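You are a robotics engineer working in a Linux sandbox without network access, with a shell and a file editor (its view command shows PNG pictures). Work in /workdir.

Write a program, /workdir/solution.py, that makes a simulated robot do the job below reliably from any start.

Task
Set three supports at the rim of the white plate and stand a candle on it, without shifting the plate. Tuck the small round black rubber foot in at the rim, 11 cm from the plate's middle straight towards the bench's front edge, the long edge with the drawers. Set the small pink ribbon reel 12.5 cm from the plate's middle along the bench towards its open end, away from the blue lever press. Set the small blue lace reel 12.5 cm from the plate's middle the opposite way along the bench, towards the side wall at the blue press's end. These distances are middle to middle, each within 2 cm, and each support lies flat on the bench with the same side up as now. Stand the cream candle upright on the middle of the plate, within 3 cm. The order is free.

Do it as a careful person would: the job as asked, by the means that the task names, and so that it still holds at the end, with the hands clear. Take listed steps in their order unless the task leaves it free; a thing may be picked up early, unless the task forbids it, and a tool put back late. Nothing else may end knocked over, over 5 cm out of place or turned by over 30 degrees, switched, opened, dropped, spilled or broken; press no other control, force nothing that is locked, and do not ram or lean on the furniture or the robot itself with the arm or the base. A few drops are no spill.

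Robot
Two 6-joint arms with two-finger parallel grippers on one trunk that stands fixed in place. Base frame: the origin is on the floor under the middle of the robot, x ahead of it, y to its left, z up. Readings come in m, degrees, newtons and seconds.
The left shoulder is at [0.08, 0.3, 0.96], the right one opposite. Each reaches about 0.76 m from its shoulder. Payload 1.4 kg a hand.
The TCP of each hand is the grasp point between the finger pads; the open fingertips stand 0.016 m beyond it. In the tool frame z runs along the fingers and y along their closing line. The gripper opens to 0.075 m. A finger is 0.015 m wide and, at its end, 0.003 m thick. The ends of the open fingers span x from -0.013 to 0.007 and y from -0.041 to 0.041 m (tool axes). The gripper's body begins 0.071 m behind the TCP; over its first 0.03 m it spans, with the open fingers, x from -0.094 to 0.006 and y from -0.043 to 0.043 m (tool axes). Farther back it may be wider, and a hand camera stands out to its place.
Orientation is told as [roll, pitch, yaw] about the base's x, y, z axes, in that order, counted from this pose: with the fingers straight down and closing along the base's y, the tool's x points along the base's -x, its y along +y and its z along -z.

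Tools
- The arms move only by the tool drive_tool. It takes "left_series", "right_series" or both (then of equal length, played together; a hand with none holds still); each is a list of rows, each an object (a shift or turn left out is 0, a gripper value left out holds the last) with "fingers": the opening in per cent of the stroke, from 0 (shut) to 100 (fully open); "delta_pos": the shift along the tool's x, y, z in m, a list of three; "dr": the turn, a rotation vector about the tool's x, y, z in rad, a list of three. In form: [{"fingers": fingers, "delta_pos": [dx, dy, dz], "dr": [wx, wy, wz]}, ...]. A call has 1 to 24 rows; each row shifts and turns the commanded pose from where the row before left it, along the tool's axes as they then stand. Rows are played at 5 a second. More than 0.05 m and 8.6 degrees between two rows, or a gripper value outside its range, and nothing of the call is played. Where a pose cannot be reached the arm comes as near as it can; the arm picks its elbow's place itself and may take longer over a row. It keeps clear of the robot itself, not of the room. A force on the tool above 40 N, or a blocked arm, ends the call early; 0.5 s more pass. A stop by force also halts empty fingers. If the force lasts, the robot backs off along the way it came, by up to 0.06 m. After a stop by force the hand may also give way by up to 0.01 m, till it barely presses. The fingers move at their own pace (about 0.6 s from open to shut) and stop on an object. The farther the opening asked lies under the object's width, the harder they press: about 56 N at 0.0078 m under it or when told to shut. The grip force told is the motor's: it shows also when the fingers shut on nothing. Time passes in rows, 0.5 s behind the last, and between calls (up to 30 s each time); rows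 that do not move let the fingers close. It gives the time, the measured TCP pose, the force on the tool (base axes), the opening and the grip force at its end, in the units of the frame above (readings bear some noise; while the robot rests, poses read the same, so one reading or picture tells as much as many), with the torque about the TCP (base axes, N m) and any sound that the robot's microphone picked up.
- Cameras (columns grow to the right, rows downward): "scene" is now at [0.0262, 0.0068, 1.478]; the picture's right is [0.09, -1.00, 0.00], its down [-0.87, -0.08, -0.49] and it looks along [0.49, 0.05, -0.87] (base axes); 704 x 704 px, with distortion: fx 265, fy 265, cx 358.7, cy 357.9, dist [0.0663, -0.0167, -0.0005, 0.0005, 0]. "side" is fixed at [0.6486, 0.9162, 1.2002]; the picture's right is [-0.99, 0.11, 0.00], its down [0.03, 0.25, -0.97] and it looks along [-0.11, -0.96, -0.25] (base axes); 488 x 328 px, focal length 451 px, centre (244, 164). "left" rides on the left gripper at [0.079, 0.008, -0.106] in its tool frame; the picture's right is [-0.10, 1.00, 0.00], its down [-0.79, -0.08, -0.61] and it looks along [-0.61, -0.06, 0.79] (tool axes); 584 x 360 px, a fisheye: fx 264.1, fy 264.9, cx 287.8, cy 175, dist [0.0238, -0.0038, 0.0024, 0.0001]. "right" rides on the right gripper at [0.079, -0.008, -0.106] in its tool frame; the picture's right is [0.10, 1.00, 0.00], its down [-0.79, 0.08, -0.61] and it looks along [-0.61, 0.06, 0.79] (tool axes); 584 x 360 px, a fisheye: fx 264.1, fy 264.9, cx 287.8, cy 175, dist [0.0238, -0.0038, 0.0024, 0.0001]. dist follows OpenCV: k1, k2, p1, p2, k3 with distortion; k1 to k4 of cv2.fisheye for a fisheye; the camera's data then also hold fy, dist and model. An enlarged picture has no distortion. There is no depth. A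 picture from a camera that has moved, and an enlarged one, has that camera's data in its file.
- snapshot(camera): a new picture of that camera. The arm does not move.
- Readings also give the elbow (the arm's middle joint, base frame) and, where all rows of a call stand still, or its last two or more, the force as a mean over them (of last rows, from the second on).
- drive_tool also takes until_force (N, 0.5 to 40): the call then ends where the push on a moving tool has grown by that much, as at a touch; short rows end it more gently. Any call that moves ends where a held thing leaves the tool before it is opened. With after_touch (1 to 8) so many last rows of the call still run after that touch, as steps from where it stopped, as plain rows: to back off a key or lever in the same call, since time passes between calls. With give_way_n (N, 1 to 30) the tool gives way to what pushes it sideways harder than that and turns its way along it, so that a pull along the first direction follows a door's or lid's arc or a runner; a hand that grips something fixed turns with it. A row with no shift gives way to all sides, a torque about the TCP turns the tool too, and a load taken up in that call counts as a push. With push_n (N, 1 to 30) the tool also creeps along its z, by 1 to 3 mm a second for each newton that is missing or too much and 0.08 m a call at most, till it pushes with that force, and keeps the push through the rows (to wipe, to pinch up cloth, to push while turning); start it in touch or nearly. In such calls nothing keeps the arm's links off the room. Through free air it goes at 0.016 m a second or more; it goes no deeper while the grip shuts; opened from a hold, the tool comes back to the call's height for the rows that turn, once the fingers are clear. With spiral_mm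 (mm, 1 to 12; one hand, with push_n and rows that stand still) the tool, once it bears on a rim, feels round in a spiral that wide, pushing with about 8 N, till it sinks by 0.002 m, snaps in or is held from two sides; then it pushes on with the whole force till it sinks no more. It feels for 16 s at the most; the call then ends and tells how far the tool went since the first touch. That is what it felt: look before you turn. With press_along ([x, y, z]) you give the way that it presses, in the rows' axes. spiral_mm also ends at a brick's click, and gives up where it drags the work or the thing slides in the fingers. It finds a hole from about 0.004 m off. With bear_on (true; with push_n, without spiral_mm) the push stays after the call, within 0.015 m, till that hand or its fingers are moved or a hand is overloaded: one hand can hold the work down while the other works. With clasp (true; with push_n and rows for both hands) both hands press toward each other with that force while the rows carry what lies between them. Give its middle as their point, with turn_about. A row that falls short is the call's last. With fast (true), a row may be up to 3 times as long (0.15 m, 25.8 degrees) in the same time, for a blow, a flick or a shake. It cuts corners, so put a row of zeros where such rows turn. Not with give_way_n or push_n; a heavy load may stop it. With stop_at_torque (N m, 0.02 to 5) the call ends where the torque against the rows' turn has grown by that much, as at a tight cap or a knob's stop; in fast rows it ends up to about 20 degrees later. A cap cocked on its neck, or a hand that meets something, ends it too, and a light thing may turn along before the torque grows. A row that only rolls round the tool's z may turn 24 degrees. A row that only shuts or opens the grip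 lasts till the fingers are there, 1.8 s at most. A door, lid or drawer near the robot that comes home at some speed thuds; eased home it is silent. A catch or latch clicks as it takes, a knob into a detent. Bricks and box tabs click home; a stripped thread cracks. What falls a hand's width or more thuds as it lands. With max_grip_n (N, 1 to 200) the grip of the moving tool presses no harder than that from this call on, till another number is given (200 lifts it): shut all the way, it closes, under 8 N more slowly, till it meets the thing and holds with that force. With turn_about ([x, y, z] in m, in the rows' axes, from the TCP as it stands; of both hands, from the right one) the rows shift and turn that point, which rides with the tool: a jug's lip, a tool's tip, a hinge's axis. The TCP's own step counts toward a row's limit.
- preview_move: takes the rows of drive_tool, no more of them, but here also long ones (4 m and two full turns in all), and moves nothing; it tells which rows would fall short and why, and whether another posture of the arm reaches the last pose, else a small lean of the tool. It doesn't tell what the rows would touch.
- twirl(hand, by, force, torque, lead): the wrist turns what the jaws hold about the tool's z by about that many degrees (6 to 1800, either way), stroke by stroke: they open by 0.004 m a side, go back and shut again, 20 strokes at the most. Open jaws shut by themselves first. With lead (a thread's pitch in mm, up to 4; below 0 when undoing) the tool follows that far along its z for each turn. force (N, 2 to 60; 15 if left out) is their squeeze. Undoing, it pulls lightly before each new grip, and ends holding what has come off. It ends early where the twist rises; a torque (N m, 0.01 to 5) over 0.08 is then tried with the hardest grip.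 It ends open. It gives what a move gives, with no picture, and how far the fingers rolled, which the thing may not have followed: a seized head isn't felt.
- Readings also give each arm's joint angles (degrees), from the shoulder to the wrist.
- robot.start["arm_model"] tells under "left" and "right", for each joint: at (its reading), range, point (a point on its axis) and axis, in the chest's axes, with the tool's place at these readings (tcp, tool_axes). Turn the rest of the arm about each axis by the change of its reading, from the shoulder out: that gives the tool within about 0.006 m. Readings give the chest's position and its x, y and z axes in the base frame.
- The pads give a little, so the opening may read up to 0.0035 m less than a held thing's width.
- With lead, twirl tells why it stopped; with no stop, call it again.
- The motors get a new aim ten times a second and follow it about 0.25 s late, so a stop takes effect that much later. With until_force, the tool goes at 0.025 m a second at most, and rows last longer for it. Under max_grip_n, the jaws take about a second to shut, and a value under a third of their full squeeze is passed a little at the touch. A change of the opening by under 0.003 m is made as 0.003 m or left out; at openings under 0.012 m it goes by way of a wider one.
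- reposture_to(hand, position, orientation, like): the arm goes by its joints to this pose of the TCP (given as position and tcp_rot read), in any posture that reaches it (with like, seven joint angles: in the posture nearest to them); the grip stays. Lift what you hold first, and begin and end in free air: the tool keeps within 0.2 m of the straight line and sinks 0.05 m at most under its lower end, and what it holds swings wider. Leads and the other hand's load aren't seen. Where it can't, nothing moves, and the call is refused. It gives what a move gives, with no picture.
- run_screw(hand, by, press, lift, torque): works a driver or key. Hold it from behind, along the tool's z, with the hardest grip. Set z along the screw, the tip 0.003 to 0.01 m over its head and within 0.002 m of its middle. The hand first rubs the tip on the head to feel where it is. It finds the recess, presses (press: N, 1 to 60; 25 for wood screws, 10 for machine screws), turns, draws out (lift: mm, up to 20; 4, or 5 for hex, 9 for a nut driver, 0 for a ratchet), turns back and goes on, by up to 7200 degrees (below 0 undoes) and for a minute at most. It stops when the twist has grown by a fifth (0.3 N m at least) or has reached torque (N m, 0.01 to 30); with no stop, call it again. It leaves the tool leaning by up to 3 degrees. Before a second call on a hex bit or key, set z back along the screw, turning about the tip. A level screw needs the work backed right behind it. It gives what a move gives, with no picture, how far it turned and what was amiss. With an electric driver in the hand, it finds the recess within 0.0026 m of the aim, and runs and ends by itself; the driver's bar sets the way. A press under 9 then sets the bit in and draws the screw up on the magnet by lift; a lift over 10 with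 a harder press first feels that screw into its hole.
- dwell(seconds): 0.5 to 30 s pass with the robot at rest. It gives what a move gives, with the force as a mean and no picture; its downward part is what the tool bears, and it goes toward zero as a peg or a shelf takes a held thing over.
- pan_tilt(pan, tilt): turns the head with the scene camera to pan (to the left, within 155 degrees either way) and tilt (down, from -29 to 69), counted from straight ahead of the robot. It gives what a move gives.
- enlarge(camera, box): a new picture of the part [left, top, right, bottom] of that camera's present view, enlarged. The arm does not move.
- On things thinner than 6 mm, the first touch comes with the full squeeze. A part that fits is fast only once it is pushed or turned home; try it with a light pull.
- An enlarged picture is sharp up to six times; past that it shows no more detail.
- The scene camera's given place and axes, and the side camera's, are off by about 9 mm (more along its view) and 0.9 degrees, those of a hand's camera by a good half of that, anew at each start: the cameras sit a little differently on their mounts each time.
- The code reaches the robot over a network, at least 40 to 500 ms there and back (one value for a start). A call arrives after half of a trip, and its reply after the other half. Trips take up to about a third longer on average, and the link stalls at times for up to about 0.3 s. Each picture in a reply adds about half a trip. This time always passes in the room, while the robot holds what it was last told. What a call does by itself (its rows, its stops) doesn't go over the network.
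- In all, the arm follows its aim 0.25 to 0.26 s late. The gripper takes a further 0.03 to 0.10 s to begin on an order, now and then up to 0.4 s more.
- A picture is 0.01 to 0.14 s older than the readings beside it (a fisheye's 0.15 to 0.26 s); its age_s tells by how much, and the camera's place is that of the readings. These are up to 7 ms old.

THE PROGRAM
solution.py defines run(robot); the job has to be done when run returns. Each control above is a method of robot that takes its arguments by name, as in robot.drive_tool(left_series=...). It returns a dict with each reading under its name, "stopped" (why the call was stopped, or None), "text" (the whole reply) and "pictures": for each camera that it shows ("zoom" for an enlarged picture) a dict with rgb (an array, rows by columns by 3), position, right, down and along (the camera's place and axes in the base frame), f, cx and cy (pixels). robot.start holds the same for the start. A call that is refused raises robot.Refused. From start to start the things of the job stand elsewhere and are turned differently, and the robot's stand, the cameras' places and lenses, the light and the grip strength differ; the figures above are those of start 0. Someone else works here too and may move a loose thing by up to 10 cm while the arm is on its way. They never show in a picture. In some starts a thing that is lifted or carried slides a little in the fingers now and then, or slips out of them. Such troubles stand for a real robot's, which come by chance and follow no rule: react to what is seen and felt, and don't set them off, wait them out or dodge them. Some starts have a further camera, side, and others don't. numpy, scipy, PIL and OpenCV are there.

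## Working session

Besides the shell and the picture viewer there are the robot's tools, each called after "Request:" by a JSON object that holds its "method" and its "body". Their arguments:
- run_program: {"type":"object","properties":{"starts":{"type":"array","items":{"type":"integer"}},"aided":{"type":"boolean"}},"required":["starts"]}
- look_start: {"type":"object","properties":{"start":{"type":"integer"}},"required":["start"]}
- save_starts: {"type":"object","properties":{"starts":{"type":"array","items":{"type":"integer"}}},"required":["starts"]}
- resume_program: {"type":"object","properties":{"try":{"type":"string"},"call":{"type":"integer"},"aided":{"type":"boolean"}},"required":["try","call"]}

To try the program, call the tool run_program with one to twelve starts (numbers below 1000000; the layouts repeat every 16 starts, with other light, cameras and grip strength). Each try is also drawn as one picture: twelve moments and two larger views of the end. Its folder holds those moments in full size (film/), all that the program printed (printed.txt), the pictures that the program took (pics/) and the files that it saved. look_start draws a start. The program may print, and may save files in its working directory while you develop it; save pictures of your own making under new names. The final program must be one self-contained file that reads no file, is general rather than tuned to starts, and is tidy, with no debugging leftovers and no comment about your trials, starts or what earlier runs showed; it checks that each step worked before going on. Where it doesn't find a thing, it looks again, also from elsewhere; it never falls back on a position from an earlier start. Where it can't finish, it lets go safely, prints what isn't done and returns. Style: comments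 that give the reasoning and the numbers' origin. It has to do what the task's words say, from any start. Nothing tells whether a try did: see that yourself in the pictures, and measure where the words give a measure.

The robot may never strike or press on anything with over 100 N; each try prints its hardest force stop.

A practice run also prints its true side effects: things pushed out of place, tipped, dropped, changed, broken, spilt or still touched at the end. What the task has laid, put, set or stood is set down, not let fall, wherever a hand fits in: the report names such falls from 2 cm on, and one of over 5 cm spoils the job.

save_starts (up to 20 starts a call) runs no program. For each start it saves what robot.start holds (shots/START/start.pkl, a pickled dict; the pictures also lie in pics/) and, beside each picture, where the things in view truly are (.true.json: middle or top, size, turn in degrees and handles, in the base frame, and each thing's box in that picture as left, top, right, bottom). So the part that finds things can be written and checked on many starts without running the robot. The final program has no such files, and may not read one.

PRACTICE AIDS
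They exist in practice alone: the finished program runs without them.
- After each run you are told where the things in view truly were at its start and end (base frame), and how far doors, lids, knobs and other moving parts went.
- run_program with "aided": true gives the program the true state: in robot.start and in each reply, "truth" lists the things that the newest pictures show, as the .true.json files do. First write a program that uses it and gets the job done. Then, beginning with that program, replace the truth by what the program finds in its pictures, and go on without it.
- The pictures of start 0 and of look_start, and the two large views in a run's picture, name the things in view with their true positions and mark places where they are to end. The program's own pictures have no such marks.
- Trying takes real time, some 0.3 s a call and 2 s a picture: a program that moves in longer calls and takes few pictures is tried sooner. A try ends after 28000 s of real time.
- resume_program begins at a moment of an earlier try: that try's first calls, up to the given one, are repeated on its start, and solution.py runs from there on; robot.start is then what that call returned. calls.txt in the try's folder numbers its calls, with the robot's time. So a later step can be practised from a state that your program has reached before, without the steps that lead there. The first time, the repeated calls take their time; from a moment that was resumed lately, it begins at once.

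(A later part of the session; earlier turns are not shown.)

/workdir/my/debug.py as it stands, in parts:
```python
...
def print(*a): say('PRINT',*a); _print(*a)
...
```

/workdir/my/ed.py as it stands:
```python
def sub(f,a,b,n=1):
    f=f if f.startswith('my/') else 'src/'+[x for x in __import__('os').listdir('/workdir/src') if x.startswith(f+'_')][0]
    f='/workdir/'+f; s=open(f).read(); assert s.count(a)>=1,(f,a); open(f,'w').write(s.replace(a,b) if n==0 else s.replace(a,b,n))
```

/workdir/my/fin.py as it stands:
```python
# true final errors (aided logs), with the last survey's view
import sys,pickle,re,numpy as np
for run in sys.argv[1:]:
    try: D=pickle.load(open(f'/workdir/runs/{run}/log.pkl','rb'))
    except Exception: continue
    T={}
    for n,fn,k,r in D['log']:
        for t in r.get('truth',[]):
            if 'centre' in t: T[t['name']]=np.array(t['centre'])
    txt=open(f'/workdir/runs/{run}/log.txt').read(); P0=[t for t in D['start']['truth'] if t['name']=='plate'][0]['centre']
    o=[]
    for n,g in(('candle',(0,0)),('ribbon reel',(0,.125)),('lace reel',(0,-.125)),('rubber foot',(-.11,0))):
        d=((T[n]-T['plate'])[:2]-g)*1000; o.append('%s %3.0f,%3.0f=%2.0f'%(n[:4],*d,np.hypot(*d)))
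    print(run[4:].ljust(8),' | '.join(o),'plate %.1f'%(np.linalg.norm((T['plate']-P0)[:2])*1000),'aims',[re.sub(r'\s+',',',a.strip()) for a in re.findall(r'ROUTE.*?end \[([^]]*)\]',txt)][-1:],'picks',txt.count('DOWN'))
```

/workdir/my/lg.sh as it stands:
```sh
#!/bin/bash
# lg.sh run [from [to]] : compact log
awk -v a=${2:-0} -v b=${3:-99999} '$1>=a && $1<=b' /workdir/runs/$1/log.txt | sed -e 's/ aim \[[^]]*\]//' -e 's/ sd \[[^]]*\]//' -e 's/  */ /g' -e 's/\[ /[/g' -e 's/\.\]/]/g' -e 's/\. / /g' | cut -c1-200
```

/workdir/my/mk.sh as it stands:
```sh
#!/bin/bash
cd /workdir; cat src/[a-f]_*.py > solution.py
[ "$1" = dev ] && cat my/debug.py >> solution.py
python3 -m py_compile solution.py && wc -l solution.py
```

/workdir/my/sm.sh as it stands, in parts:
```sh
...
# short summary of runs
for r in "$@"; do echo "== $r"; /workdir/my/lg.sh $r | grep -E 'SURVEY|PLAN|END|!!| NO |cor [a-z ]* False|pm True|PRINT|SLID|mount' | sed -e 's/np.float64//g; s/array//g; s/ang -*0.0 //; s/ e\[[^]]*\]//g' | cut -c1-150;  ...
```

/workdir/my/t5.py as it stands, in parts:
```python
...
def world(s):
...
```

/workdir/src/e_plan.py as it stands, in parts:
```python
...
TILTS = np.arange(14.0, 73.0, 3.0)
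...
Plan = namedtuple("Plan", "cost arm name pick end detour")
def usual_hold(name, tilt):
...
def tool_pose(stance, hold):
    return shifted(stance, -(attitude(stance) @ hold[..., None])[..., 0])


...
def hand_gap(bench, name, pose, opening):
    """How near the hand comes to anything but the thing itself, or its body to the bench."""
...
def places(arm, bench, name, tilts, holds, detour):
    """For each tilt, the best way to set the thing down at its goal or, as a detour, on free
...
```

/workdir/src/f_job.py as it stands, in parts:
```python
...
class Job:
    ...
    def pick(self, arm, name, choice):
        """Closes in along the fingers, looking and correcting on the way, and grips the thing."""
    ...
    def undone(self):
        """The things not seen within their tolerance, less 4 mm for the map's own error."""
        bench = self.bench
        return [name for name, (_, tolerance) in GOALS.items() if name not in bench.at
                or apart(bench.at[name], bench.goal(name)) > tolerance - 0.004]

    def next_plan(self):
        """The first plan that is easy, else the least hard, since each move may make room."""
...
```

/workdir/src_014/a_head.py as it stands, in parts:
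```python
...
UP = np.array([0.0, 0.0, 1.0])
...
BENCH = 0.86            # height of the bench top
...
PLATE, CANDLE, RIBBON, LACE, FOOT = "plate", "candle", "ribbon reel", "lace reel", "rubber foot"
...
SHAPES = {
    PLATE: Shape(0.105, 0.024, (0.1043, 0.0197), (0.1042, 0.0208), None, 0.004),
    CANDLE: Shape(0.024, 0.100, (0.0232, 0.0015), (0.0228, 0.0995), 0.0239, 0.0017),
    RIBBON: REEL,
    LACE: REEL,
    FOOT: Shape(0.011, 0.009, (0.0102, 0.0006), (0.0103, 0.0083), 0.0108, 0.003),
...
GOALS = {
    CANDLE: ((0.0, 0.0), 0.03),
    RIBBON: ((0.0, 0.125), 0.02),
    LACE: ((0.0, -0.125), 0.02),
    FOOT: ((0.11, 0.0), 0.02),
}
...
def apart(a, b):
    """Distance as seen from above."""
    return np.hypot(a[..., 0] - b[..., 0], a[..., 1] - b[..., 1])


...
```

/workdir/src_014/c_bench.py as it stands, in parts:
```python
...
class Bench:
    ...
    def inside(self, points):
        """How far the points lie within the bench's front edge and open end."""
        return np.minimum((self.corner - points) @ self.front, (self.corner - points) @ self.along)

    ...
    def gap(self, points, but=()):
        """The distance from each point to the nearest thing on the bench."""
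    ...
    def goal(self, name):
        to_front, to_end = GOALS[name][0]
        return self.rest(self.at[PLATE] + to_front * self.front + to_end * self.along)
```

```bash
cd /workdir && python3 my/fin.py 016_start0 016_start3 016_start12 016_start14; for s in 0 3 12 14; do echo "== $s"; my/lg.sh 016_start$s | grep -E 'PLAN|HIDDEN|SCOUT|PRINT|!!| NO |SLID|SURVEY' | sed -e 's/np.float64//g; s/array//g; s/ e\[[^]]*\]//g' | cut -c1-130; done
```

```text
start0   cand  -2,  3= 4 | ribb   1,  9= 9 | lace   2, -8= 8 | rubb -10, -4=11 plate 0.0 aims ['0.,7.,0.'] picks 6
start3   cand   1, -1= 1 | ribb   2, 15=15 | lace   0, -5= 5 | rubb -11, -1=11 plate 0.0 aims ['0.,12.,0.'] picks 7
start12  cand   0,  0= 0 | ribb   3, 13=13 | lace   0,-13=13 | rubb -12,  1=12 plate 0.0 aims ['0.,12.,0.'] picks 6
start14  cand  -1,  4= 4 | ribb  -3, 10=10 | lace   1, -7= 7 | rubb -12, -4=13 plate 0.0 aims ['0.1,9.5,0.'] picks 6
== 0
 10.6 #9 SURVEY [660 64] ang -0.0 cand [-87 371] ribb [-184 174] lace [-172 -17] rubb [34 -423]
 54.1 PLAN candle 0.2 left ('pick 0.0', ([15., 53]), 0.075) ('end 0.0', (-22.0)) 0.2s
 88.0 PRINT Setback: forced; putting the candle back.
 112.9 #93 SURVEY [660 64] ang -0.0 cand [-83 373] ribb [-183 174] lace [-172 -16] rubb [34 -423]
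 112.9 PLAN candle 0.2 left ('pick 0.0', ([15., 53]), 0.075) ('end 0.0', (-22.0)) 0.2s
 173.7 #144 SURVEY [660 64] ang -0.0 cand [-2 3] ribb [-183 174] lace [-172 -16] rubb [34 -423]
 173.7 PLAN ribbon reel 21.8 left ('pick 0.0', ([8., 35]), 0.059) ('end 1.8', (-7.0)) detour 0.7s
 173.7 PLAN lace reel 9.1 right ('pick 0.3', ([27., 47]), 0.059) ('end 8.4', (45.0)) 0.2s
 235.5 HIDDEN lace reel
 235.5 #196 SURVEY [660 64] ang -0.0 cand [-3 3] ribb [-183 174] lace None rubb [34 -423]
 241.8 SCOUT lace reel None [0.5 -0.1 0.9]
 244.5 SCOUT lace reel None [0.5 -0.1 0.9]
 247.2 SCOUT lace reel None [0.5 -0.1 0.9]
 250.4 SCOUT lace reel None [0.5 -0.1 0.9]
 252.8 SCOUT lace reel None [0.5 -0.1 0.9]
 255.3 SCOUT lace reel None [0.5 -0.1 0.9]
 259.6 PLAN ribbon reel 21.8 left ('pick 0.0', ([8., 35]), 0.059) ('end 1.8', (-7.0)) detour 0.6s
 259.6 PLAN rubber foot 9.7 right ('pick 1.2', ([-46., 44]), 0.049) ('end 8.3', (-3.0)) 0.1s
 323.9 HIDDEN rubber foot
 323.9 #264 SURVEY [660 64] ang -0.0 cand [-2 3] ribb [-183 174] lace [2 -7] rubb None
 330.2 SCOUT rubber foot None [0.6 -0.4 0.9]
 333.0 SCOUT rubber foot [0.5 0.1 0.9] [0.6 -0.4 0.9]
 337.3 PLAN ribbon reel 21.8 left ('pick 0.0', ([9., 35]), 0.059) ('end 1.8', (-7.0)) detour 0.9s
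 392.1 #320 SURVEY [660 64] ang -0.0 cand [-2 3] ribb [-71 52] lace [2 -7] rubb [-10 -4]
 392.1 PLAN ribbon reel 7.2 left ('pick 0.3', ([-6., 47]), 0.059) ('end 6.5', (-58.0)) 0.2s
 450.0 #368 SURVEY [660 64] ang -0.0 cand [-2 3] ribb [2 9] lace [2 -8] rubb [-10 -4]
== 3
 10.8 #9 SURVEY [693 106] ang -0.0 cand [-192 351] ribb [-264 140] lace [-181 -96] rubb [-1 -437]
 54.3 PLAN candle 0.4 left ('pick 0.0', ([20., 53]), 0.075) ('end 0.2', (-17.0)) 0.2s
 90.1 PRINT Setback: forced; putting the candle back.
 118.4 #97 SURVEY [693 106] ang -0.0 cand [-189 351] ribb [-264 140] lace [-181 -96] rubb [-1 -437]
 118.4 PLAN candle 0.2 left ('pick 0.0', ([20., 53]), 0.075) ('end 0.0', (-17.0)) 0.1s
 157.2 !! 125 drive_tool stopped in row 7 (left hand): the held thing left the tool; the commanded pose is now the measured one []
 157.2 PRINT Setback: stopped in row 7 (left hand): the held thing left the tool; the commanded pose is now the measured one.
 167.3 #136 SURVEY [694 106] ang -0.0 cand [-162 291] ribb [-265 140] lace [-181 -96] rubb [-2 -437]
 167.3 PLAN candle 0.2 left ('pick 0.0', ([12., 53]), 0.075) ('end 0.0', (-17.0)) 0.1s
 231.1 HIDDEN lace reel
 231.1 #190 SURVEY [694 106] ang -0.0 cand [1 -1] ribb [-265 140] lace None rubb [-2 -437]
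 237.5 SCOUT lace reel [0.5 -0.1 0.9] [0.5 -0.1 0.9]
 244.8 PLAN ribbon reel 21.8 left ('pick 0.0', ([11., 32]), 0.059) ('end 1.8', (-2.0)) detour 0.9s
 244.8 PLAN lace reel 15.8 right ('pick 3.5', ([21., 50]), 0.059) ('end 11.8', (31.0)) 0.2s
 303.2 HIDDEN rubber foot
 303.2 #245 SURVEY [694 106] ang -0.0 cand [1 -1] ribb [-264 140] lace [1 -4] rubb None
 309.9 SCOUT rubber foot None [0.6 -0.3 0.9]
 312.6 SCOUT rubber foot [0.6 -0.4 0.9] [0.6 -0.3 0.9]
 317.1 PLAN ribbon reel 21.8 left ('pick 0.0', ([11., 32]), 0.059) ('end 1.8', (-2.0)) detour 1.2s
 317.1 PLAN rubber foot 16.5 right ('pick 1.7', ([-53., 47]), 0.049) ('end 14.5', (14.0)) 0.2s
 382.3 HIDDEN ribbon reel
 382.3 #303 SURVEY [694 106] ang -0.0 cand [0 -1] ribb None lace [1 -4] rubb [-16 16]
 388.7 SCOUT ribbon reel None [0.4 0.4 0.9]
 391.5 SCOUT ribbon reel [0.4 0.4 0.9] [0.4 0.4 0.9]
 396.1 PLAN ribbon reel 21.8 left ('pick 0.0', ([11., 32]), 0.059) ('end 1.8', (-2.0)) detour 1.2s
 396.1 PLAN rubber foot 8.5 left ('pick 0.4', ([-11., 41]), 0.049) ('end 8.0', (3.0)) 0.5s
 449.1 #355 SURVEY [694 106] ang -0.0 cand [1 -1] ribb [-264 140] lace [1 -4] rubb [-11 -0]
 449.1 PLAN ribbon reel 21.8 left ('pick 0.0', ([11., 32]), 0.059) ('end 1.8', (-2.0)) detour 1.1s
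 505.9 #404 SURVEY [694 106] ang -0.0 cand [0 -1] ribb [-72 51] lace [1 -4] rubb [-11 -0]
 505.9 PLAN ribbon reel 9.8 left ('pick 0.3', ([-2., 47]), 0.059) ('end 9.1', (-37.0)) 0.2s
 558.2 #448 SURVEY [694 106] ang -0.0 cand [1 -1] ribb [2 14] lace [1 -4] rubb [-11 -0]
== 12
 10.6 #9 SURVEY [648 -87] ang -0.0 cand [-115 450] ribb [-113 120] lace [-182 -149] rubb [-9 -158]
 54.0 PLAN candle 5.0 left ('pick 0.3', ([24., 71]), 0.075) ('end 2.9', (-33.0)) 0.1s
 90.7 #72 insp seen 0.54 agree 0.98 d [1.5 -0.4 -2.2] [0.5 -5.8 -1.3] SLID
 90.7 PRINT Setback: forced; putting the candle back.
 117.2 #96 SURVEY [648 -87] ang -0.0 cand [-113 451] ribb [-113 120] lace [-182 -149] rubb [-9 -158]
 117.2 PLAN candle 4.8 left ('pick 0.3', ([24., 71]), 0.075) ('end 2.7', (-33.0)) 0.1s
 194.4 #164 SURVEY [648 -87] ang -0.0 cand [-1 -1] ribb [-113 120] lace [-182 -149] rubb [-9 -158]
 194.4 PLAN ribbon reel 21.8 left ('pick 0.0', ([-17., 35]), 0.059) ('end 1.8', (-22.0)) detour 0.6s
 194.4 PLAN lace reel 8.7 right ('pick 0.5', ([-25., 47]), 0.059) ('end 7.8', (48.0)) 0.2s
 261.7 HIDDEN lace reel
 261.7 #221 SURVEY [648 -87] ang -0.0 cand [-1 -0] ribb [-113 120] lace None rubb [-9 -157]
 268.0 SCOUT lace reel None [0.5 -0.4 0.9]
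 270.7 SCOUT lace reel None [0.5 -0.4 0.9]
 273.6 SCOUT lace reel None [0.5 -0.4 0.9]
 276.9 SCOUT lace reel [0.7 -0.2 0.9] [0.5 -0.4 0.9]
 286.6 PLAN ribbon reel 21.8 left ('pick 0.0', ([-17., 35]), 0.059) ('end 1.8', (-22.0)) detour 1.6s
 286.6 PLAN rubber foot 7.0 right ('pick 0.0', ([7., 41]), 0.049) ('end 6.9', (0.0)) 0.4s
 344.6 HIDDEN rubber foot
 344.6 #284 SURVEY [648 -87] ang -0.0 cand [-1 -0] ribb [-113 120] lace [-1 -12] rubb None
 350.7 SCOUT rubber foot [0.5 -0.1 0.9] [0.5 -0.2 0.9]
 357.8 PLAN ribbon reel 21.8 left ('pick 0.0', ([-17., 35]), 0.059) ('end 1.8', (-22.0)) detour 1.4s
 411.3 #337 SURVEY [648 -87] ang -0.0 cand [-1 -1] ribb [-71 52] lace [-1 -12] rubb [-11 1]
 411.3 PLAN ribbon reel 11.9 left ('pick 0.3', ([-22., 47]), 0.059) ('end 11.2', (-31.0)) 0.2s
 456.1 !! 374 drive_tool None ["left hand out of reach, approached as far as the arm can: row 1 (row 1: the arm can't take that po
 466.1 #383 SURVEY [648 -87] ang -0.0 cand [-1 -0] ribb [5 13] lace [-1 -12] rubb [-11 1]
== 14
 10.5 #9 SURVEY [625 -10] ang -0.5 cand [-128 442] ribb [-185 144] lace [-165 -191] rubb [10 -344]
 48.9 PLAN candle 0.7 left ('pick 0.0', ([17., 62]), 0.075) ('end 0.0', (-29.0)) 0.1s
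 81.0 PRINT Setback: forced; putting the candle back.
 104.1 #96 SURVEY [625 -10] ang -0.5 cand [-127 445] ribb [-185 144] lace [-165 -191] rubb [10 -344]
 104.1 PLAN candle 0.7 left ('pick 0.0', ([17., 62]), 0.075) ('end 0.0', (-29.0)) 0.1s
 169.6 #161 SURVEY [625 -10] ang -0.5 cand [-1 3] ribb [-185 144] lace [-165 -191] rubb [10 -344]
 169.6 PLAN ribbon reel 21.8 left ('pick 0.0', ([-6., 35]), 0.059) ('end 1.8', (-15.0)) detour 0.9s
 169.6 PLAN lace reel 17.2 right ('pick 11.0', ([-76., 50]), 0.043) ('end 5.6', (64.0)) 0.2s
 229.8 HIDDEN lace reel
 229.8 #210 SURVEY [625 -10] ang -0.5 cand [-1 3] ribb [-185 144] lace None rubb [10 -344]
 234.8 SCOUT lace reel None [0.5 -0.3 0.9]
 237.0 SCOUT lace reel None [0.5 -0.3 0.9]
 239.5 SCOUT lace reel None [0.5 -0.3 0.9]
 242.2 SCOUT lace reel None [0.5 -0.3 0.9]
 244.7 SCOUT lace reel None [0.5 -0.3 0.9]
 247.1 SCOUT lace reel [0.6 -0.1 0.9] [0.5 -0.3 0.9]
 251.2 PLAN ribbon reel 21.8 left ('pick 0.0', ([-6., 35]), 0.059) ('end 1.8', (-15.0)) detour 0.8s
 251.2 PLAN rubber foot 8.0 right ('pick 0.3', ([-30., 41]), 0.049) ('end 7.6', (1.0)) 0.2s
 310.8 HIDDEN rubber foot
 310.8 #280 SURVEY [625 -10] ang -0.5 cand [-1 3] ribb [-185 144] lace [1 -7] rubb None
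 316.1 SCOUT rubber foot None [0.5 -0.4 0.9]
 318.3 SCOUT rubber foot None [0.5 -0.4 0.9]
 320.6 SCOUT rubber foot None [0.5 -0.4 0.9]
 323.4 SCOUT rubber foot None [0.5 -0.4 0.9]
 325.8 SCOUT rubber foot None [0.5 -0.4 0.9]
 328.3 SCOUT rubber foot None [0.5 -0.4 0.9]
 332.7 PLAN ribbon reel 21.8 left ('pick 0.0', ([-6., 35]), 0.059) ('end 1.8', (-15.0)) detour 0.8s
 379.0 #340 SURVEY [625 -10] ang -0.5 cand [-1 3] ribb [-73 48] lace [1 -7] rubb [-10 -4]
 379.0 PLAN ribbon reel 8.7 left ('pick 0.3', ([-16., 47]), 0.059) ('end 8.0', (-49.0)) 0.2s
 431.8 #390 SURVEY [625 -10] ang -0.5 cand [-1 3] ribb [-1 10] lace [1 -7] rubb [-10 -4]
```

```bash
cd /workdir && cat my/lay.py my/t5.py my/sv.py; python3 my/lay.py | cut -c1-200
```

```text
import json,glob,numpy as np
def things(s):
    d={}
    for f in glob.glob(f'shots/{s}/pics/*.true.json'):
        for t in json.load(open(f))['things']: d.setdefault(t['name'],t)
    return d
if __name__=='__main__':
  for s in range(16):
    d=things(s)
    f=lambda n:('%.3f,%6.3f'%tuple(d[n]['centre'][:2])) if n in d else '   ?        '
    e=d['bench front edge']; 
    print('%2d'%s,'P',f('plate'),'C',f('candle'),'Rib',f('ribbon reel'),'Lace',f('lace reel'),'Ft',f('rubber foot'),'Soap',f('laundry soap bar'),'Test',f('battery tester'),'edge %.2f end %.2f'%(e['top'][0]-.115,e['top'][1]+e['size'][0]/2))
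# planner on all layouts, clutter from true boxes
import sys,time; sys.path.insert(0,'/workdir/my')
import pickle,numpy as np
from lay import things
exec(''.join(open('/workdir/src/'+f).read() for f in('a_head.py','b_vision.py','c_bench.py','d_arm.py','e_plan.py')))
np.set_printoptions(suppress=True,linewidth=200,precision=0)
class R: pass
def world(s):
    d=things(s); r=R(); r.start=pickle.load(open(f'/workdir/shots/{s}/start.pkl','rb'))
    b=Bench(r); b.at={n:np.r_[d[n]['centre'][:2],BENCH] for n in SHAPES}
    b.front=np.array([-1.,0,0]); b.along=np.array([0,1.,0]); e=d['bench front edge']; b.corner=np.array([e['top'][0]-.115,e['top'][1]+e['size'][0]/2,BENCH])
    cells=b.CORNER+b.CELL*grid(*map(np.arange,b.CELLS)); full=np.zeros(b.CELLS,bool)
    so=d['laundry soap bar']['centre']; te=d['battery tester']['centre']
    for c,h,H in((so,(.03,.045),.07),(te,(.035,.052),.12),((te[0]+.205,te[1]+.09),(.055,.08),.07)):
        full|=(abs(cells[...,0]-c[0])<h[0])&(abs(cells[...,1]-c[1])<h[1])&(cells[...,2]<BENCH+H)
    b.clutter=ndimage.distance_transform_edt(~full,b.CELL)-b.CELL/2
    return b,[Arm(r,b,'left'),Arm(r,b,'right')]
if __name__=='__main__':
  for s in range(16):
    b,arms=world(s); out=[]; t=time.time()
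    for n in GOALS:
        p=plan_for(arms,b,n); tilt=p.pick.stance[4]; h=usual_hold(n,tilt)
        c=places(p.arm,b,n,np.array([tilt]),h[None],p.detour)[0]; r=plan_route(p.arm,b,Grip(n,h,tilt),p.pick.stance,c.stance)
        g=hand_gap(b,n,tool_pose(c.stance,h),c.opening); g0=hand_gap(b,n,tool_pose(p.pick.stance,h),p.pick.opening)
        out.append(f"{n[:4]} {p.arm.side[0]}{'D' if p.detour else ''} {p.cost:2.0f} t{tilt:.0f} h{p.pick.stance[3]:3.0f}>{c.stance[3]:3.0f} g{g0*1e3:2.0f}/{g*1e3:2.0f} o{apart(c.stance,b.goal(n))*1e3:2.0f} z{(r[0][2]-BENCH)*100:.0f}")
        b.at[n]=c.stance[:3]
    print('%2d'%s,' | '.join(out),'%.0fs'%(time.time()-t))
# re-runs all logged surveys with the present code: sv.py [-v] RUN...
import sys; sys.path.insert(0,'/workdir/my')
from see import *
import see
class Replay:
    def __init__(s,log): s.log=list(log)
    def pan_tilt(s,**k): pass
    def snapshot(s,**k): return s.log.pop(0)[3]
    enlarge=snapshot
def surveys(D):
    L=D['log']
    for i,(n,name,k,r) in enumerate(L):
        if name=='pan_tilt' and i+4<len(L) and L[i+4][1]=='enlarge': yield n,k,L[i+1:i+5]
if __name__=='__main__':
  V='-v' in sys.argv; S={}
  s0,f0=see.search,see.fit
  def s1(v,l,n,b,*a):
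      r=s0(v,l,n,b,*a); S.setdefault(n,[]).append((len(b),round(float(r[1]),2))); return r
  def f1(v,l,n,*a,**k):
      r=f0(v,l,n,*a,**k); S[n].append('a%.2f'%r.agree); return r
  see.search,see.fit=s1,f1
  for run in sys.argv[1:]:
    if run=='-v': continue
    run,_,only=run.partition(':'); D=load(run)
    for n,k,log in surveys(D):
        if only and str(n) not in only.split(','): continue
        S.clear(); b=Bench(Replay(log)); b.survey(); T={t['name']:np.array(t['centre']) for e in log for t in e[3].get('truth',[]) if 'centre' in t}; P=b.at[PLATE]
        print(run,n,k['pan'],((b.corner-P)[:2]*1000).round(),*[f"{m[:4]} "+('MISSING' if m not in b.at else f"e{((b.at[m]-P)-(T[m]-T[PLATE]))[:2]*1000}" if m in T else f"{(b.at[m]-P)[:2]*1000}")+(' %.2f'%max(x[1] for x in S[m] if type(x)==tuple)) for m in GOALS])
        if V: print('   ',S)
 0 P 0.651, 0.044 C 0.564, 0.415 Rib 0.468, 0.344 Lace 0.479,-0.097 Ft 0.575,-0.382 Soap 0.460,-0.359 Test 0.503,-0.499 edge 0.39 end 0.49
 1 P 0.618,-0.012 C 0.539, 0.259 Rib 0.515, 0.384 Lace 0.514,-0.215 Ft 0.547,-0.262 Soap 0.410,-0.391 Test 0.453,-0.531 edge 0.34 end 0.44
 2 P 0.665,-0.051 C 0.493, 0.368 Rib 0.442, 0.273 Lace 0.407,-0.152 Ft 0.547,-0.365 Soap 0.460,-0.395 Test 0.503,-0.535 edge 0.39 end 0.44
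 3 P 0.677, 0.104 C 0.484, 0.456 Rib 0.412, 0.370 Lace 0.495,-0.118 Ft 0.564,-0.333 Soap 0.460,-0.355 Test 0.503,-0.495 edge 0.39 end 0.59
 4 P 0.549,-0.087 C 0.512, 0.277 Rib 0.524, 0.350 Lace 0.337,-0.239 Ft 0.481,-0.308 Soap 0.357,-0.391 Test 0.403,-0.523 edge 0.29 end 0.49
 5 P 0.548,-0.012 C 0.448, 0.219 Rib 0.423, 0.363 Lace 0.442,-0.255 Ft 0.496,-0.344 Soap 0.360,-0.430 Test 0.403,-0.570 edge 0.29 end 0.39
 6 P 0.615,-0.054 C 0.506, 0.340 Rib 0.427, 0.227 Lace 0.438,-0.333 Ft 0.524,-0.375 Soap 0.410,-0.520 Test 0.453,-0.660 edge 0.34 end 0.34
 7 P 0.558,-0.176 C 0.481, 0.255 Rib 0.412, 0.099 Lace 0.447,-0.340 Ft 0.452,-0.438 Soap 0.360,-0.505 Test 0.403,-0.645 edge 0.29 end 0.44
 8 P 0.664,-0.040 C 0.566, 0.345 Rib 0.576, 0.267 Lace 0.439,-0.334 Ft 0.585,-0.310 Soap 0.460,-0.432 Test 0.503,-0.572 edge 0.39 end 0.44
 9 P 0.598,-0.098 C 0.530, 0.314 Rib 0.390, 0.169 Lace 0.448,-0.191 Ft 0.529,-0.304 Soap 0.410,-0.431 Test 0.453,-0.571 edge 0.34 end 0.44
10 P 0.648, 0.075 C 0.620, 0.386 Rib 0.481, 0.309 Lace 0.606,-0.205 Ft 0.549,-0.303 Soap 0.460,-0.351 Test 0.503,-0.491 edge 0.39 end 0.44
11 P 0.575, 0.036 C 0.448, 0.394 Rib 0.401, 0.237 Lace 0.528,-0.141 Ft 0.491,-0.292 Soap 0.360,-0.360 Test 0.403,-0.500 edge 0.29 end 0.44
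12 P 0.666,-0.109 C 0.547, 0.339 Rib 0.550, 0.136 Lace 0.483,-0.384 Ft 0.547,-0.267 Soap 0.432,-0.470 Test 0.475,-0.610 edge 0.39 end 0.44
13 P 0.641,-0.052 C 0.552, 0.316 Rib 0.466, 0.330 Lace 0.471,-0.126 Ft 0.546,-0.400 Soap 0.410,-0.392 Test 0.453,-0.532 edge 0.34 end 0.49
14 P 0.639,-0.007 C 0.504, 0.433 Rib 0.450, 0.260 Lace 0.474,-0.325 Ft 0.542,-0.352 Soap 0.410,-0.350 Test 0.453,-0.490 edge 0.34 end 0.44
15 P 0.633,-0.133 C 0.548, 0.214 Rib 0.481, 0.130 Lace 0.371,-0.180 Ft 0.537,-0.340 Soap 0.410,-0.446 Test 0.453,-0.586 edge 0.34 end 0.39
```

```bash
cd /workdir && nproc && cat > my/t14.py <<'E'
# planner on drawn layouts, some with a thing moved by up to 10 cm
import sys; sys.path.insert(0,'/workdir/my')
from t5 import *
import t5
exec(open('/workdir/src/f_job.py').read(),t5.__dict__)
def draw(seed):
    g=np.random.default_rng(seed); U=g.uniform; s=int(g.integers(16)); b,arms=world(s); e=b.corner[0]; P0=b.at[PLATE]; old=dict(b.at)
    while True:
        b.at={}; P=np.r_[e+U(.25,.305),np.clip(P0[1]+U(-.06,.06),-.18,.12),BENCH]
        if b.gap(P[None]+[0,-.125,0])[0]>.04 and b.gap(P[None])[0]>.13: break
    b.at[PLATE]=P
    def free(n,p,m): return b.gap(p[None]+.004*UP,but=[n])[0]>SHAPES[n].radius+m and b.inside(p)>.015
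    for n,xr,yr in((CANDLE,(.09,.24),(.2,.46)),(RIBBON,(.02,.24),(.09,.39)),(LACE,(.015,.24),(-.39,-.09)),(FOOT,(.15,.21),(-.44,-.25))):
        for _ in range(1000):
            p=np.r_[e+U(*xr),U(*yr),BENCH]
            if free(n,p,.025) and apart(p,P)>.17: break
        b.at[n]=p
    moved=''
    if g.random()<.5:
        n=list(GOALS)[g.integers(4)]
        for _ in range(100):
            a=U(0,6.28); p=b.at[n]+U(.04,.1)*np.r_[np.cos(a),np.sin(a),0]
            if free(n,p,.012): b.at[n]=p; moved=n; break
    return b,arms,moved
def trial(seed):
    b,arms,moved=draw(seed); j=t5.Job.__new__(t5.Job); j.bench,j.arms=b,arms; out=[]; worst=0; head=f"{seed} P{b.at[PLATE][:2]*1000} mv {moved[:4]}"
    for k in range(12):
        if not j.undone(): return worst,head+' '+' | '.join(out)
        try: p=j.next_plan()
        except Setback as s: return 999,head+' '+' | '.join(out)+f' {s} '+str([b.at[n][:2]*1000 for n in j.undone()])
        n=p.name; h=usual_hold(n,p.pick.stance[4]); c=p.end
        g=hand_gap(b,n,tool_pose(c.stance,h),c.opening); g0=hand_gap(b,n,tool_pose(p.pick.stance,h),p.pick.opening)
        worst=max(worst,p.pick.cost,p.end.cost)
        if p.cost>20: out.append(f"{n[:4]}{b.at[n][:2]*1000} {p.arm.side[0]}{'D' if p.detour else ''} {p.pick.cost:.0f}+{p.end.cost:.0f} t{c.stance[4]:.0f} g{g0*1e3:.0f}/{g*1e3:.0f}")
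        b.at[n]=c.stance[:3]
    return 998,head+' '+' | '.join(out[:4])
if __name__=='__main__':
    from multiprocessing import Pool
    R=Pool().map(trial,range(int(sys.argv[1])))
    W=np.array([r[0] for r in R]); print([(t,int((W>t).sum())) for t in(15,20,30,45,60,500)])
    for w,t in sorted(R,reverse=True)[:int(sys.argv[2])]: print('%.0f'%w,t[:230])
E
OMP_NUM_THREADS=1 OPENBLAS_NUM_THREADS=1 timeout 560 python3 my/t14.py 200 28
```

```text
2
[(15, 15), (20, 10), (30, 10), (45, 10), (60, 8), (500, 8)]
998 84 P[690. 105.] mv  lace[ 594. -325.] rD 1+2 t38 g10/37 | lace[617. -71.] rD 0+2 t41 g29/29 | lace[617. -71.] rD 0+2 t41 g29/29 | lace[617. -71.] rD 0+2 t41 g29/29
998 59 P[ 685. -155.] mv  ribb[445.  92.] lD 0+2 t44 g21/21 | ribb[613.  21.] lD 0+2 t44 g21/21 | ribb[613.  21.] lD 0+2 t44 g21/21 | ribb[613.  21.] lD 0+2 t44 g21/21
998 53 P[ 680. -129.] mv  ribb[557. 336.] lD 0+2 t41 g29/29 | ribb[607.  46.] lD 0+2 t41 g29/29 | ribb[607.  46.] lD 0+2 t41 g29/29 | ribb[607.  46.] lD 0+2 t41 g29/29
998 50 P[ 686. -103.] mv rubb ribb[552. 110.] lD 0+2 t38 g37/37 | ribb[613.  72.] lD 0+2 t38 g37/37 | ribb[613.  72.] lD 0+2 t38 g37/37 | ribb[613.  72.] lD 0+2 t38 g37/37
998 28 P[689. 107.] mv  rubb[ 587. -377.] r 2+18 t47 g11/4 | lace[ 619. -230.] rD 0+2 t38 g25/37 | lace[616. -69.] rD 0+2 t41 g29/29 | lace[616. -69.] rD 0+2 t41 g29/29
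998 116 P[688. 120.] mv cand lace[ 445. -104.] rD 0+2 t41 g29/29 | lace[616. -56.] rD 0+2 t41 g29/29 | lace[616. -56.] rD 0+2 t41 g29/29 | lace[616. -56.] rD 0+2 t41 g29/29
998 112 P[686. 120.] mv  rubb[ 589. -256.] rD 0+2 t41 g27/27 | lace[ 568. -375.] rD 2+3 t23 g8/62 | lace[539. -82.] rD 0+2 t41 g29/29 | lace[614. -56.] rD 0+2 t41 g29/29
998 100 P[ 673. -134.] mv  ribb[610. 296.] lD 0+2 t38 g24/37 | ribb[600.  41.] lD 0+2 t38 g37/37 | ribb[600.  41.] lD 0+2 t38 g37/37 | ribb[600.  41.] lD 0+2 t38 g37/37
55 77 P[670.  13.] mv rubb rubb[ 563. -463.] r 55+7 t41 g-11/7
53 176 P[648. 120.] mv rubb rubb[ 535. -411.] r 53+12 t47 g-11/5
18 194 P[ 638. -161.] mv  cand[502. 321.] l 1+18 t71 g16/21
16 74 P[669. 120.] mv rubb 
16 171 P[ 682. -104.] mv  ribb[531. 208.] l 3+16 t50 g5/5 | cand[521. 414.] lD 0+4 t44 g73/73
16 114 P[648. -59.] mv  
15 96 P[630. -46.] mv lace 
15 196 P[563. -60.] mv rubb 
14 180 P[677. 110.] mv  rubb[ 559. -362.] rD 0+3 t17 g15/62
14 147 P[683.  60.] mv rubb 
14 48 P[673. -49.] mv ribb rubb[ 553. -420.] r 14+8 t44 g8/6
14 113 P[ 548. -130.] mv  
13 170 P[693. -66.] mv  
13 66 P[ 628. -180.] mv  cand[524. 323.] lD 0+4 t44 g73/72
13 22 P[ 651. -158.] mv  cand[578. 319.] lD 0+4 t44 g73/73
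13 64 P[669. -92.] mv  
13 115 P[673.  80.] mv  rubb[ 548. -358.] rD 0+3 t17 g15/62
13 87 P[ 633. -137.] mv lace 
13 37 P[ 676. -103.] mv lace 
13 140 P[674. 100.] mv lace 
```

```bash
cd /workdir && PYTHONPATH=my python3 - <<'E'
from ed import sub
sub('e','''    best = Plan(np.inf, None, name, None, None, False)
    for detour, price in ((False, 0), (True, 20)):
        for arm in arms:
            if price + min(pick.cost for pick in picks[arm]) < best.cost:
                ends = places(arm, bench, name, TILTS, holds, detour)
                for pick, end, extra in zip(picks[arm], ends, comfort + price):
                    if pick.cost + end.cost + extra < best.cost:
                        best = Plan(pick.cost + end.cost + extra, arm, name, pick, end, detour)
    return best
''','''    plans, price = [], 0
    for detour in (False, True):
        plans += [Plan(pick.cost + end.cost + extra, arm, name, pick, end, detour) for arm in arms
                  for pick, end, extra in zip(picks[arm], places(arm, bench, name, TILTS, holds,
                                                                 detour), comfort + price)]
        # A detour costs a second move, and after it the goal is as hard to get at as now.
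        price = 12 + min(plan.end.cost for plan in plans)
    return min(plans, key=lambda plan: plan.cost)
''')
E
OMP_NUM_THREADS=1 OPENBLAS_NUM_THREADS=1 timeout 560 python3 my/t14.py 120 14
```

```text
[(15, 12), (20, 9), (30, 9), (45, 9), (60, 8), (500, 8)]
998 84 P[690. 105.] mv  rubb[ 558. -373.] rD 1+3 t20 g8/61 | lace[ 594. -325.] rD 0+2 t41 g16/29 | lace[617. -71.] rD 0+2 t41 g29/29 | lace[617. -71.] rD 0+2 t41 g29/29
998 59 P[ 685. -155.] mv  ribb[445.  92.] lD 0+2 t44 g21/21 | ribb[613.  21.] lD 0+2 t44 g21/21 | ribb[613.  21.] lD 0+2 t44 g21/21 | ribb[613.  21.] lD 0+2 t44 g21/21
998 53 P[ 680. -129.] mv  ribb[557. 336.] lD 0+2 t41 g29/29 | ribb[607.  46.] lD 0+2 t41 g29/29 | ribb[607.  46.] lD 0+2 t41 g29/29 | ribb[607.  46.] lD 0+2 t41 g29/29
998 50 P[ 686. -103.] mv rubb ribb[552. 110.] lD 0+2 t38 g37/37 | ribb[613.  72.] lD 0+2 t38 g37/37 | ribb[613.  72.] lD 0+2 t38 g37/37 | ribb[613.  72.] lD 0+2 t38 g37/37
998 28 P[689. 107.] mv  rubb[ 587. -377.] r 2+18 t47 g11/4 | lace[ 619. -230.] rD 0+2 t38 g25/37 | lace[616. -69.] rD 0+2 t41 g29/29 | lace[616. -69.] rD 0+2 t41 g29/29
998 116 P[688. 120.] mv cand rubb[ 596. -436.] rD 2+2 t44 g9/19 | lace[ 445. -104.] rD 0+2 t41 g29/29 | lace[616. -56.] rD 0+2 t41 g29/29 | lace[616. -56.] rD 0+2 t41 g29/29
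998 112 P[686. 120.] mv  rubb[ 589. -256.] rD 0+2 t41 g27/27 | lace[ 568. -375.] rD 2+3 t23 g8/62 | lace[539. -82.] rD 0+2 t41 g29/29 | lace[614. -56.] rD 0+2 t41 g29/29
998 100 P[ 673. -134.] mv  ribb[610. 296.] lD 0+2 t38 g37/37 | ribb[600.  41.] lD 0+2 t38 g37/37 | ribb[600.  41.] lD 0+2 t38 g37/37 | ribb[600.  41.] lD 0+2 t38 g37/37
55 77 P[670.  13.] mv rubb rubb[ 563. -463.] r 55+7 t41 g-11/7
16 74 P[669. 120.] mv rubb 
16 114 P[648. -59.] mv  
15 96 P[630. -46.] mv lace 
14 48 P[673. -49.] mv ribb rubb[ 553. -420.] r 14+8 t44 g8/6
14 113 P[ 548. -130.] mv  
```

```bash
cd /workdir && PYTHONPATH=my python3 - <<'E'
from ed import sub
s=open('src/e_plan.py').read()
a=s.index('    plans, price = [], 0\n'); b=s.index('    return min(plans, key=lambda plan: plan.cost)')
s=s[:a]+'''    ends = {(arm, detour): places(arm, bench, name, TILTS, holds, detour)
            for arm in arms for detour in (False, True)}
    # A detour also costs a second move, from the free bench to the goal.
    second_move = 8 + min(stop.cost + end.cost + extra for arm in arms for stop, end, extra
                          in zip(ends[arm, True], ends[arm, False], comfort))
    plans = [Plan(pick.cost + end.cost + extra, arm, name, pick, end, detour)
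             for (arm, detour), choices in ends.items() for pick, end, extra
             in zip(picks[arm], choices, comfort + (second_move if detour else 0))]
'''+s[b:]
open('src/e_plan.py','w').write(s)
E
cat > my/t15.py <<'E'
import sys; sys.path.insert(0,'/workdir/my')
from t14 import *
from multiprocessing import Pool
for w,t in Pool().map(trial,[84,59,53,50,28,116,112,100,171,194,77,176]): print('%.0f'%w,t[:250])
E
OMP_NUM_THREADS=1 OPENBLAS_NUM_THREADS=1 timeout 560 python3 my/t15.py
```

```text
26 84 P[690. 105.] mv  rubb[ 558. -373.] rD 1+3 t20 g8/61 | lace[ 594. -325.] r 21+26 t53 g-3/-3
38 59 P[ 685. -155.] mv  ribb[445.  92.] r 20+38 t53 g-3/-4
27 53 P[ 680. -129.] mv  ribb[557. 336.] l 20+27 t53 g-3/-3
25 50 P[ 686. -103.] mv rubb ribb[552. 110.] l 20+25 t53 g-3/-3
26 28 P[689. 107.] mv  rubb[ 587. -377.] r 2+18 t47 g11/4 | lace[ 619. -230.] r 20+26 t53 g-3/-3
32 116 P[688. 120.] mv cand rubb[ 596. -436.] rD 2+2 t44 g9/19 | lace[ 445. -104.] r 21+32 t53 g-3/-3
28 112 P[686. 120.] mv  lace[ 568. -375.] r 24+28 t53 g-3/-3
25 100 P[ 673. -134.] mv  ribb[610. 296.] l 20+25 t53 g-3/-3
16 171 P[ 682. -104.] mv  ribb[531. 208.] l 3+16 t50 g5/5
10 194 P[ 638. -161.] mv  
55 77 P[670.  13.] mv rubb rubb[ 563. -463.] r 55+7 t41 g-11/7
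53 176 P[648. 120.] mv rubb rubb[ 535. -411.] r 53+12 t47 g-11/5
```

```bash
cd /workdir && PYTHONPATH=my python3 - <<'E'
from ed import sub
sub('e','''    if name == CANDLE:      # above its middle, so that it hangs; higher where the camera dips
        return [-0.003, 0, 0.002] + down * np.interp(tilt, [55, 70], [0.072, 0.085])[..., None]
    # The pads' ends straddle the thing's middle, with their lowest corner just off the bench.
    corner = 0.006 * (np.sin(angle) + np.cos(angle))
    return [0.001, 0, 0.010] + down * (corner + (0.001 if name == FOOT else 0.003))
''','''    if name == CANDLE:      # above its middle, so that it hangs
        return [-0.003, 0, 0.002] + down * np.interp(tilt, [55, 70], [0.072, 0.085])[..., None]
    # The pads' ends straddle the thing's middle, with their lowest corner just off the bench.
    corner = 0.006 * (np.sin(angle) + np.cos(angle))
    off_bench = 0.001 if name == FOOT else np.interp(tilt, [47, 53], [0.003, 0.009])[..., None]
    return [0.001, 0, 0.010] + down * (corner + off_bench)
''')
sub('e','''def usual_hold(name, tilt):
''','''def usual_hold(name, tilt):
    """Where to grip. At the steepest tilts that is higher up, to keep the camera off the bench."""
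''')
E
OMP_NUM_THREADS=1 OPENBLAS_NUM_THREADS=1 timeout 560 python3 my/t15.py; python3 my/t5.py
```

```text
16 84 P[690. 105.] mv  rubb[ 558. -373.] rD 1+3 t20 g8/61 | lace[ 594. -325.] r 8+16 t53 g3/3
29 59 P[ 685. -155.] mv  ribb[445.  92.] r 6+29 t53 g3/-3
16 53 P[ 680. -129.] mv  ribb[557. 336.] l 6+16 t53 g3/3
14 50 P[ 686. -103.] mv rubb ribb[552. 110.] l 6+14 t53 g3/2
18 28 P[689. 107.] mv  rubb[ 587. -377.] r 2+18 t47 g11/4 | lace[ 619. -230.] r 6+16 t53 g3/3
31 116 P[688. 120.] mv cand rubb[ 596. -436.] rD 2+2 t44 g9/19 | lace[ 445. -104.] r 7+31 t53 g3/3
19 112 P[686. 120.] mv  lace[ 568. -375.] r 16+19 t53 g3/3
14 100 P[ 673. -134.] mv  ribb[610. 296.] l 6+14 t53 g3/3
16 171 P[ 682. -104.] mv  
10 194 P[ 638. -161.] mv  
55 77 P[670.  13.] mv rubb rubb[ 563. -463.] r 55+7 t41 g-11/7
53 176 P[648. 120.] mv rubb rubb[ 535. -411.] r 53+12 t47 g-11/5
 0 cand l  0 t56 h 13>-23 g39/37 o 0 z4 | ribb l  8 t47 h 22>-52 g13/ 6 o 7 z2 | lace r  8 t50 h 26> 52 g 8/ 6 o 7 z2 | rubb r 11 t41 h-73>  4 g14/ 5 o 9 z2 7s
 1 cand l  0 t53 h -5>-29 g50/35 o 0 z4 | ribb l  5 t47 h 10>-66 g13/ 9 o 7 z2 | lace r  6 t44 h -5> 64 g18/ 8 o 7 z2 | rubb r  8 t41 h  4>  1 g27/ 6 o10 z2 8s
 2 cand l  2 t68 h-23>-30 g22/26 o 0 z4 | ribb l 10 t50 h-36>-44 g 8/ 7 o 9 z2 | lace r 10 t47 h -9> 43 g13/ 6 o10 z2 | rubb r 16 t47 h-80>  3 g 6/ 6 o 9 z2 6s
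 3 cand l  0 t56 h 28>-18 g39/37 o 0 z4 | ribb l 10 t44 h 43>-14 g21/ 5 o10 z2 | lace r 15 t50 h 23> 23 g 8/ 7 o12 z2 | rubb rD 20 t29 h-28> 37 g10/56 o98 z2 6s
 4 cand l  0 t50 h -3>-38 g38/35 o 0 z4 | ribb l  3 t38 h  6>-76 g37/10 o 4 z2 | lace r  5 t38 h-36> 74 g37/ 9 o 4 z4 | rubb r  8 t41 h -9> -2 g17/ 6 o10 z2 8s
 5 cand l  0 t41 h-12>-33 g81/35 o 0 z4 | ribb l  3 t35 h 10>-77 g44/ 9 o 4 z2 | lace r  3 t38 h  7> 74 g37/ 9 o 4 z2 | rubb r  8 t41 h -6> -2 g27/ 6 o10 z2 9s
 6 cand l  1 t59 h-11>-33 g37/39 o 0 z4 | ribb l  6 t50 h-43>-70 g 8/ 8 o 4 z2 | lace r  6 t47 h-37> 68 g13/ 7 o 4 z2 | rubb r  8 t41 h -9> -3 g27/ 6 o10 z2 7s
 7 cand r  2 t68 h 45> 14 g22/26 o 0 z4 | ribb l  3 t47 h-14>-75 g13/10 o 4 z2 | lace r  6 t38 h -6> 63 g37/ 7 o 7 z2 | rubb r  9 t41 h-59>  2 g13/ 6 o10 z2 7s
 8 cand l  1 t68 h  5>-29 g22/26 o 0 z4 | ribb l 10 t50 h -4>-43 g 8/ 6 o 9 z2 | lace r  9 t47 h-37> 44 g13/ 7 o10 z2 | rubb r  9 t41 h -1>  4 g27/ 5 o 9 z2 6s
 9 cand l  1 t62 h 10>-36 g32/34 o 0 z4 | ribb l  5 t47 h-54>-66 g13/ 9 o 7 z2 | lace r  5 t41 h 16> 63 g29/ 8 o 7 z2 | rubb r  7 t41 h -0>  2 g27/ 6 o10 z2 6s
10 cand l  0 t53 h  9>-21 g38/35 o 0 z4 | ribb l  8 t50 h 17>-57 g 8/ 7 o 7 z2 | lace r  9 t50 h 10> 54 g 8/ 7 o 7 z2 | rubb r 12 t47 h-72> -1 g10/ 6 o 9 z2 6s
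11 cand l  0 t41 h 14>-27 g81/35 o 0 z4 | ribb l  4 t38 h 14>-71 g37/ 8 o 4 z2 | lace r  3 t44 h 19> 78 g21/11 o 4 z2 | rubb r  8 t41 h-15>  0 g22/ 7 o10 z2 7s
12 cand l  8 t71 h 21>-34 g16/21 o 6 z4 | ribb l 13 t50 h-19>-32 g 8/ 5 o10 z2 | lace r 10 t50 h-43> 45 g 8/ 7 o10 z2 | rubb r  8 t41 h  4> -3 g27/ 6 o 9 z2 5s
13 cand l  1 t65 h  2>-31 g27/30 o 0 z4 | ribb l  8 t47 h-12>-53 g13/ 6 o 7 z2 | lace r  7 t47 h 23> 59 g13/ 8 o 7 z2 | rubb r  9 t41 h-44> -4 g20/ 5 o 9 z2 7s
14 cand l  1 t56 h 17>-28 g43/37 o 0 z4 | ribb l  7 t47 h 18>-57 g13/ 7 o 7 z2 | lace rD 22 t14 h  5> 20 g 7/50 o135 z2 | rubb r  8 t41 h-38>  1 g13/ 7 o 9 z4 7s
15 cand r  3 t71 h 38> 16 g 9/21 o 0 z4 | ribb l  9 t50 h-22>-52 g 8/ 6 o 7 z2 | lace r  9 t44 h-19> 51 g21/ 6 o 7 z2 | rubb r  8 t41 h-13> -4 g27/ 5 o 9 z2 6s
```

```bash
cd /workdir && my/mk.sh dev && awk 'length>100{print FILENAME": "FNR": "length}' src/*.py; tail -3 solution.py
```

```text
1253 solution.py
        say('END calls',SPY[0].n,'real %.0f'%(time.time()-t))
        open('log.txt','w').write('\n'.join(TXT)+'\n'); pickle.dump(dict(log=LOG,seen=SEEN,start=robot.start),open('log.pkl','wb'))
Job.ROUNDS=9
```

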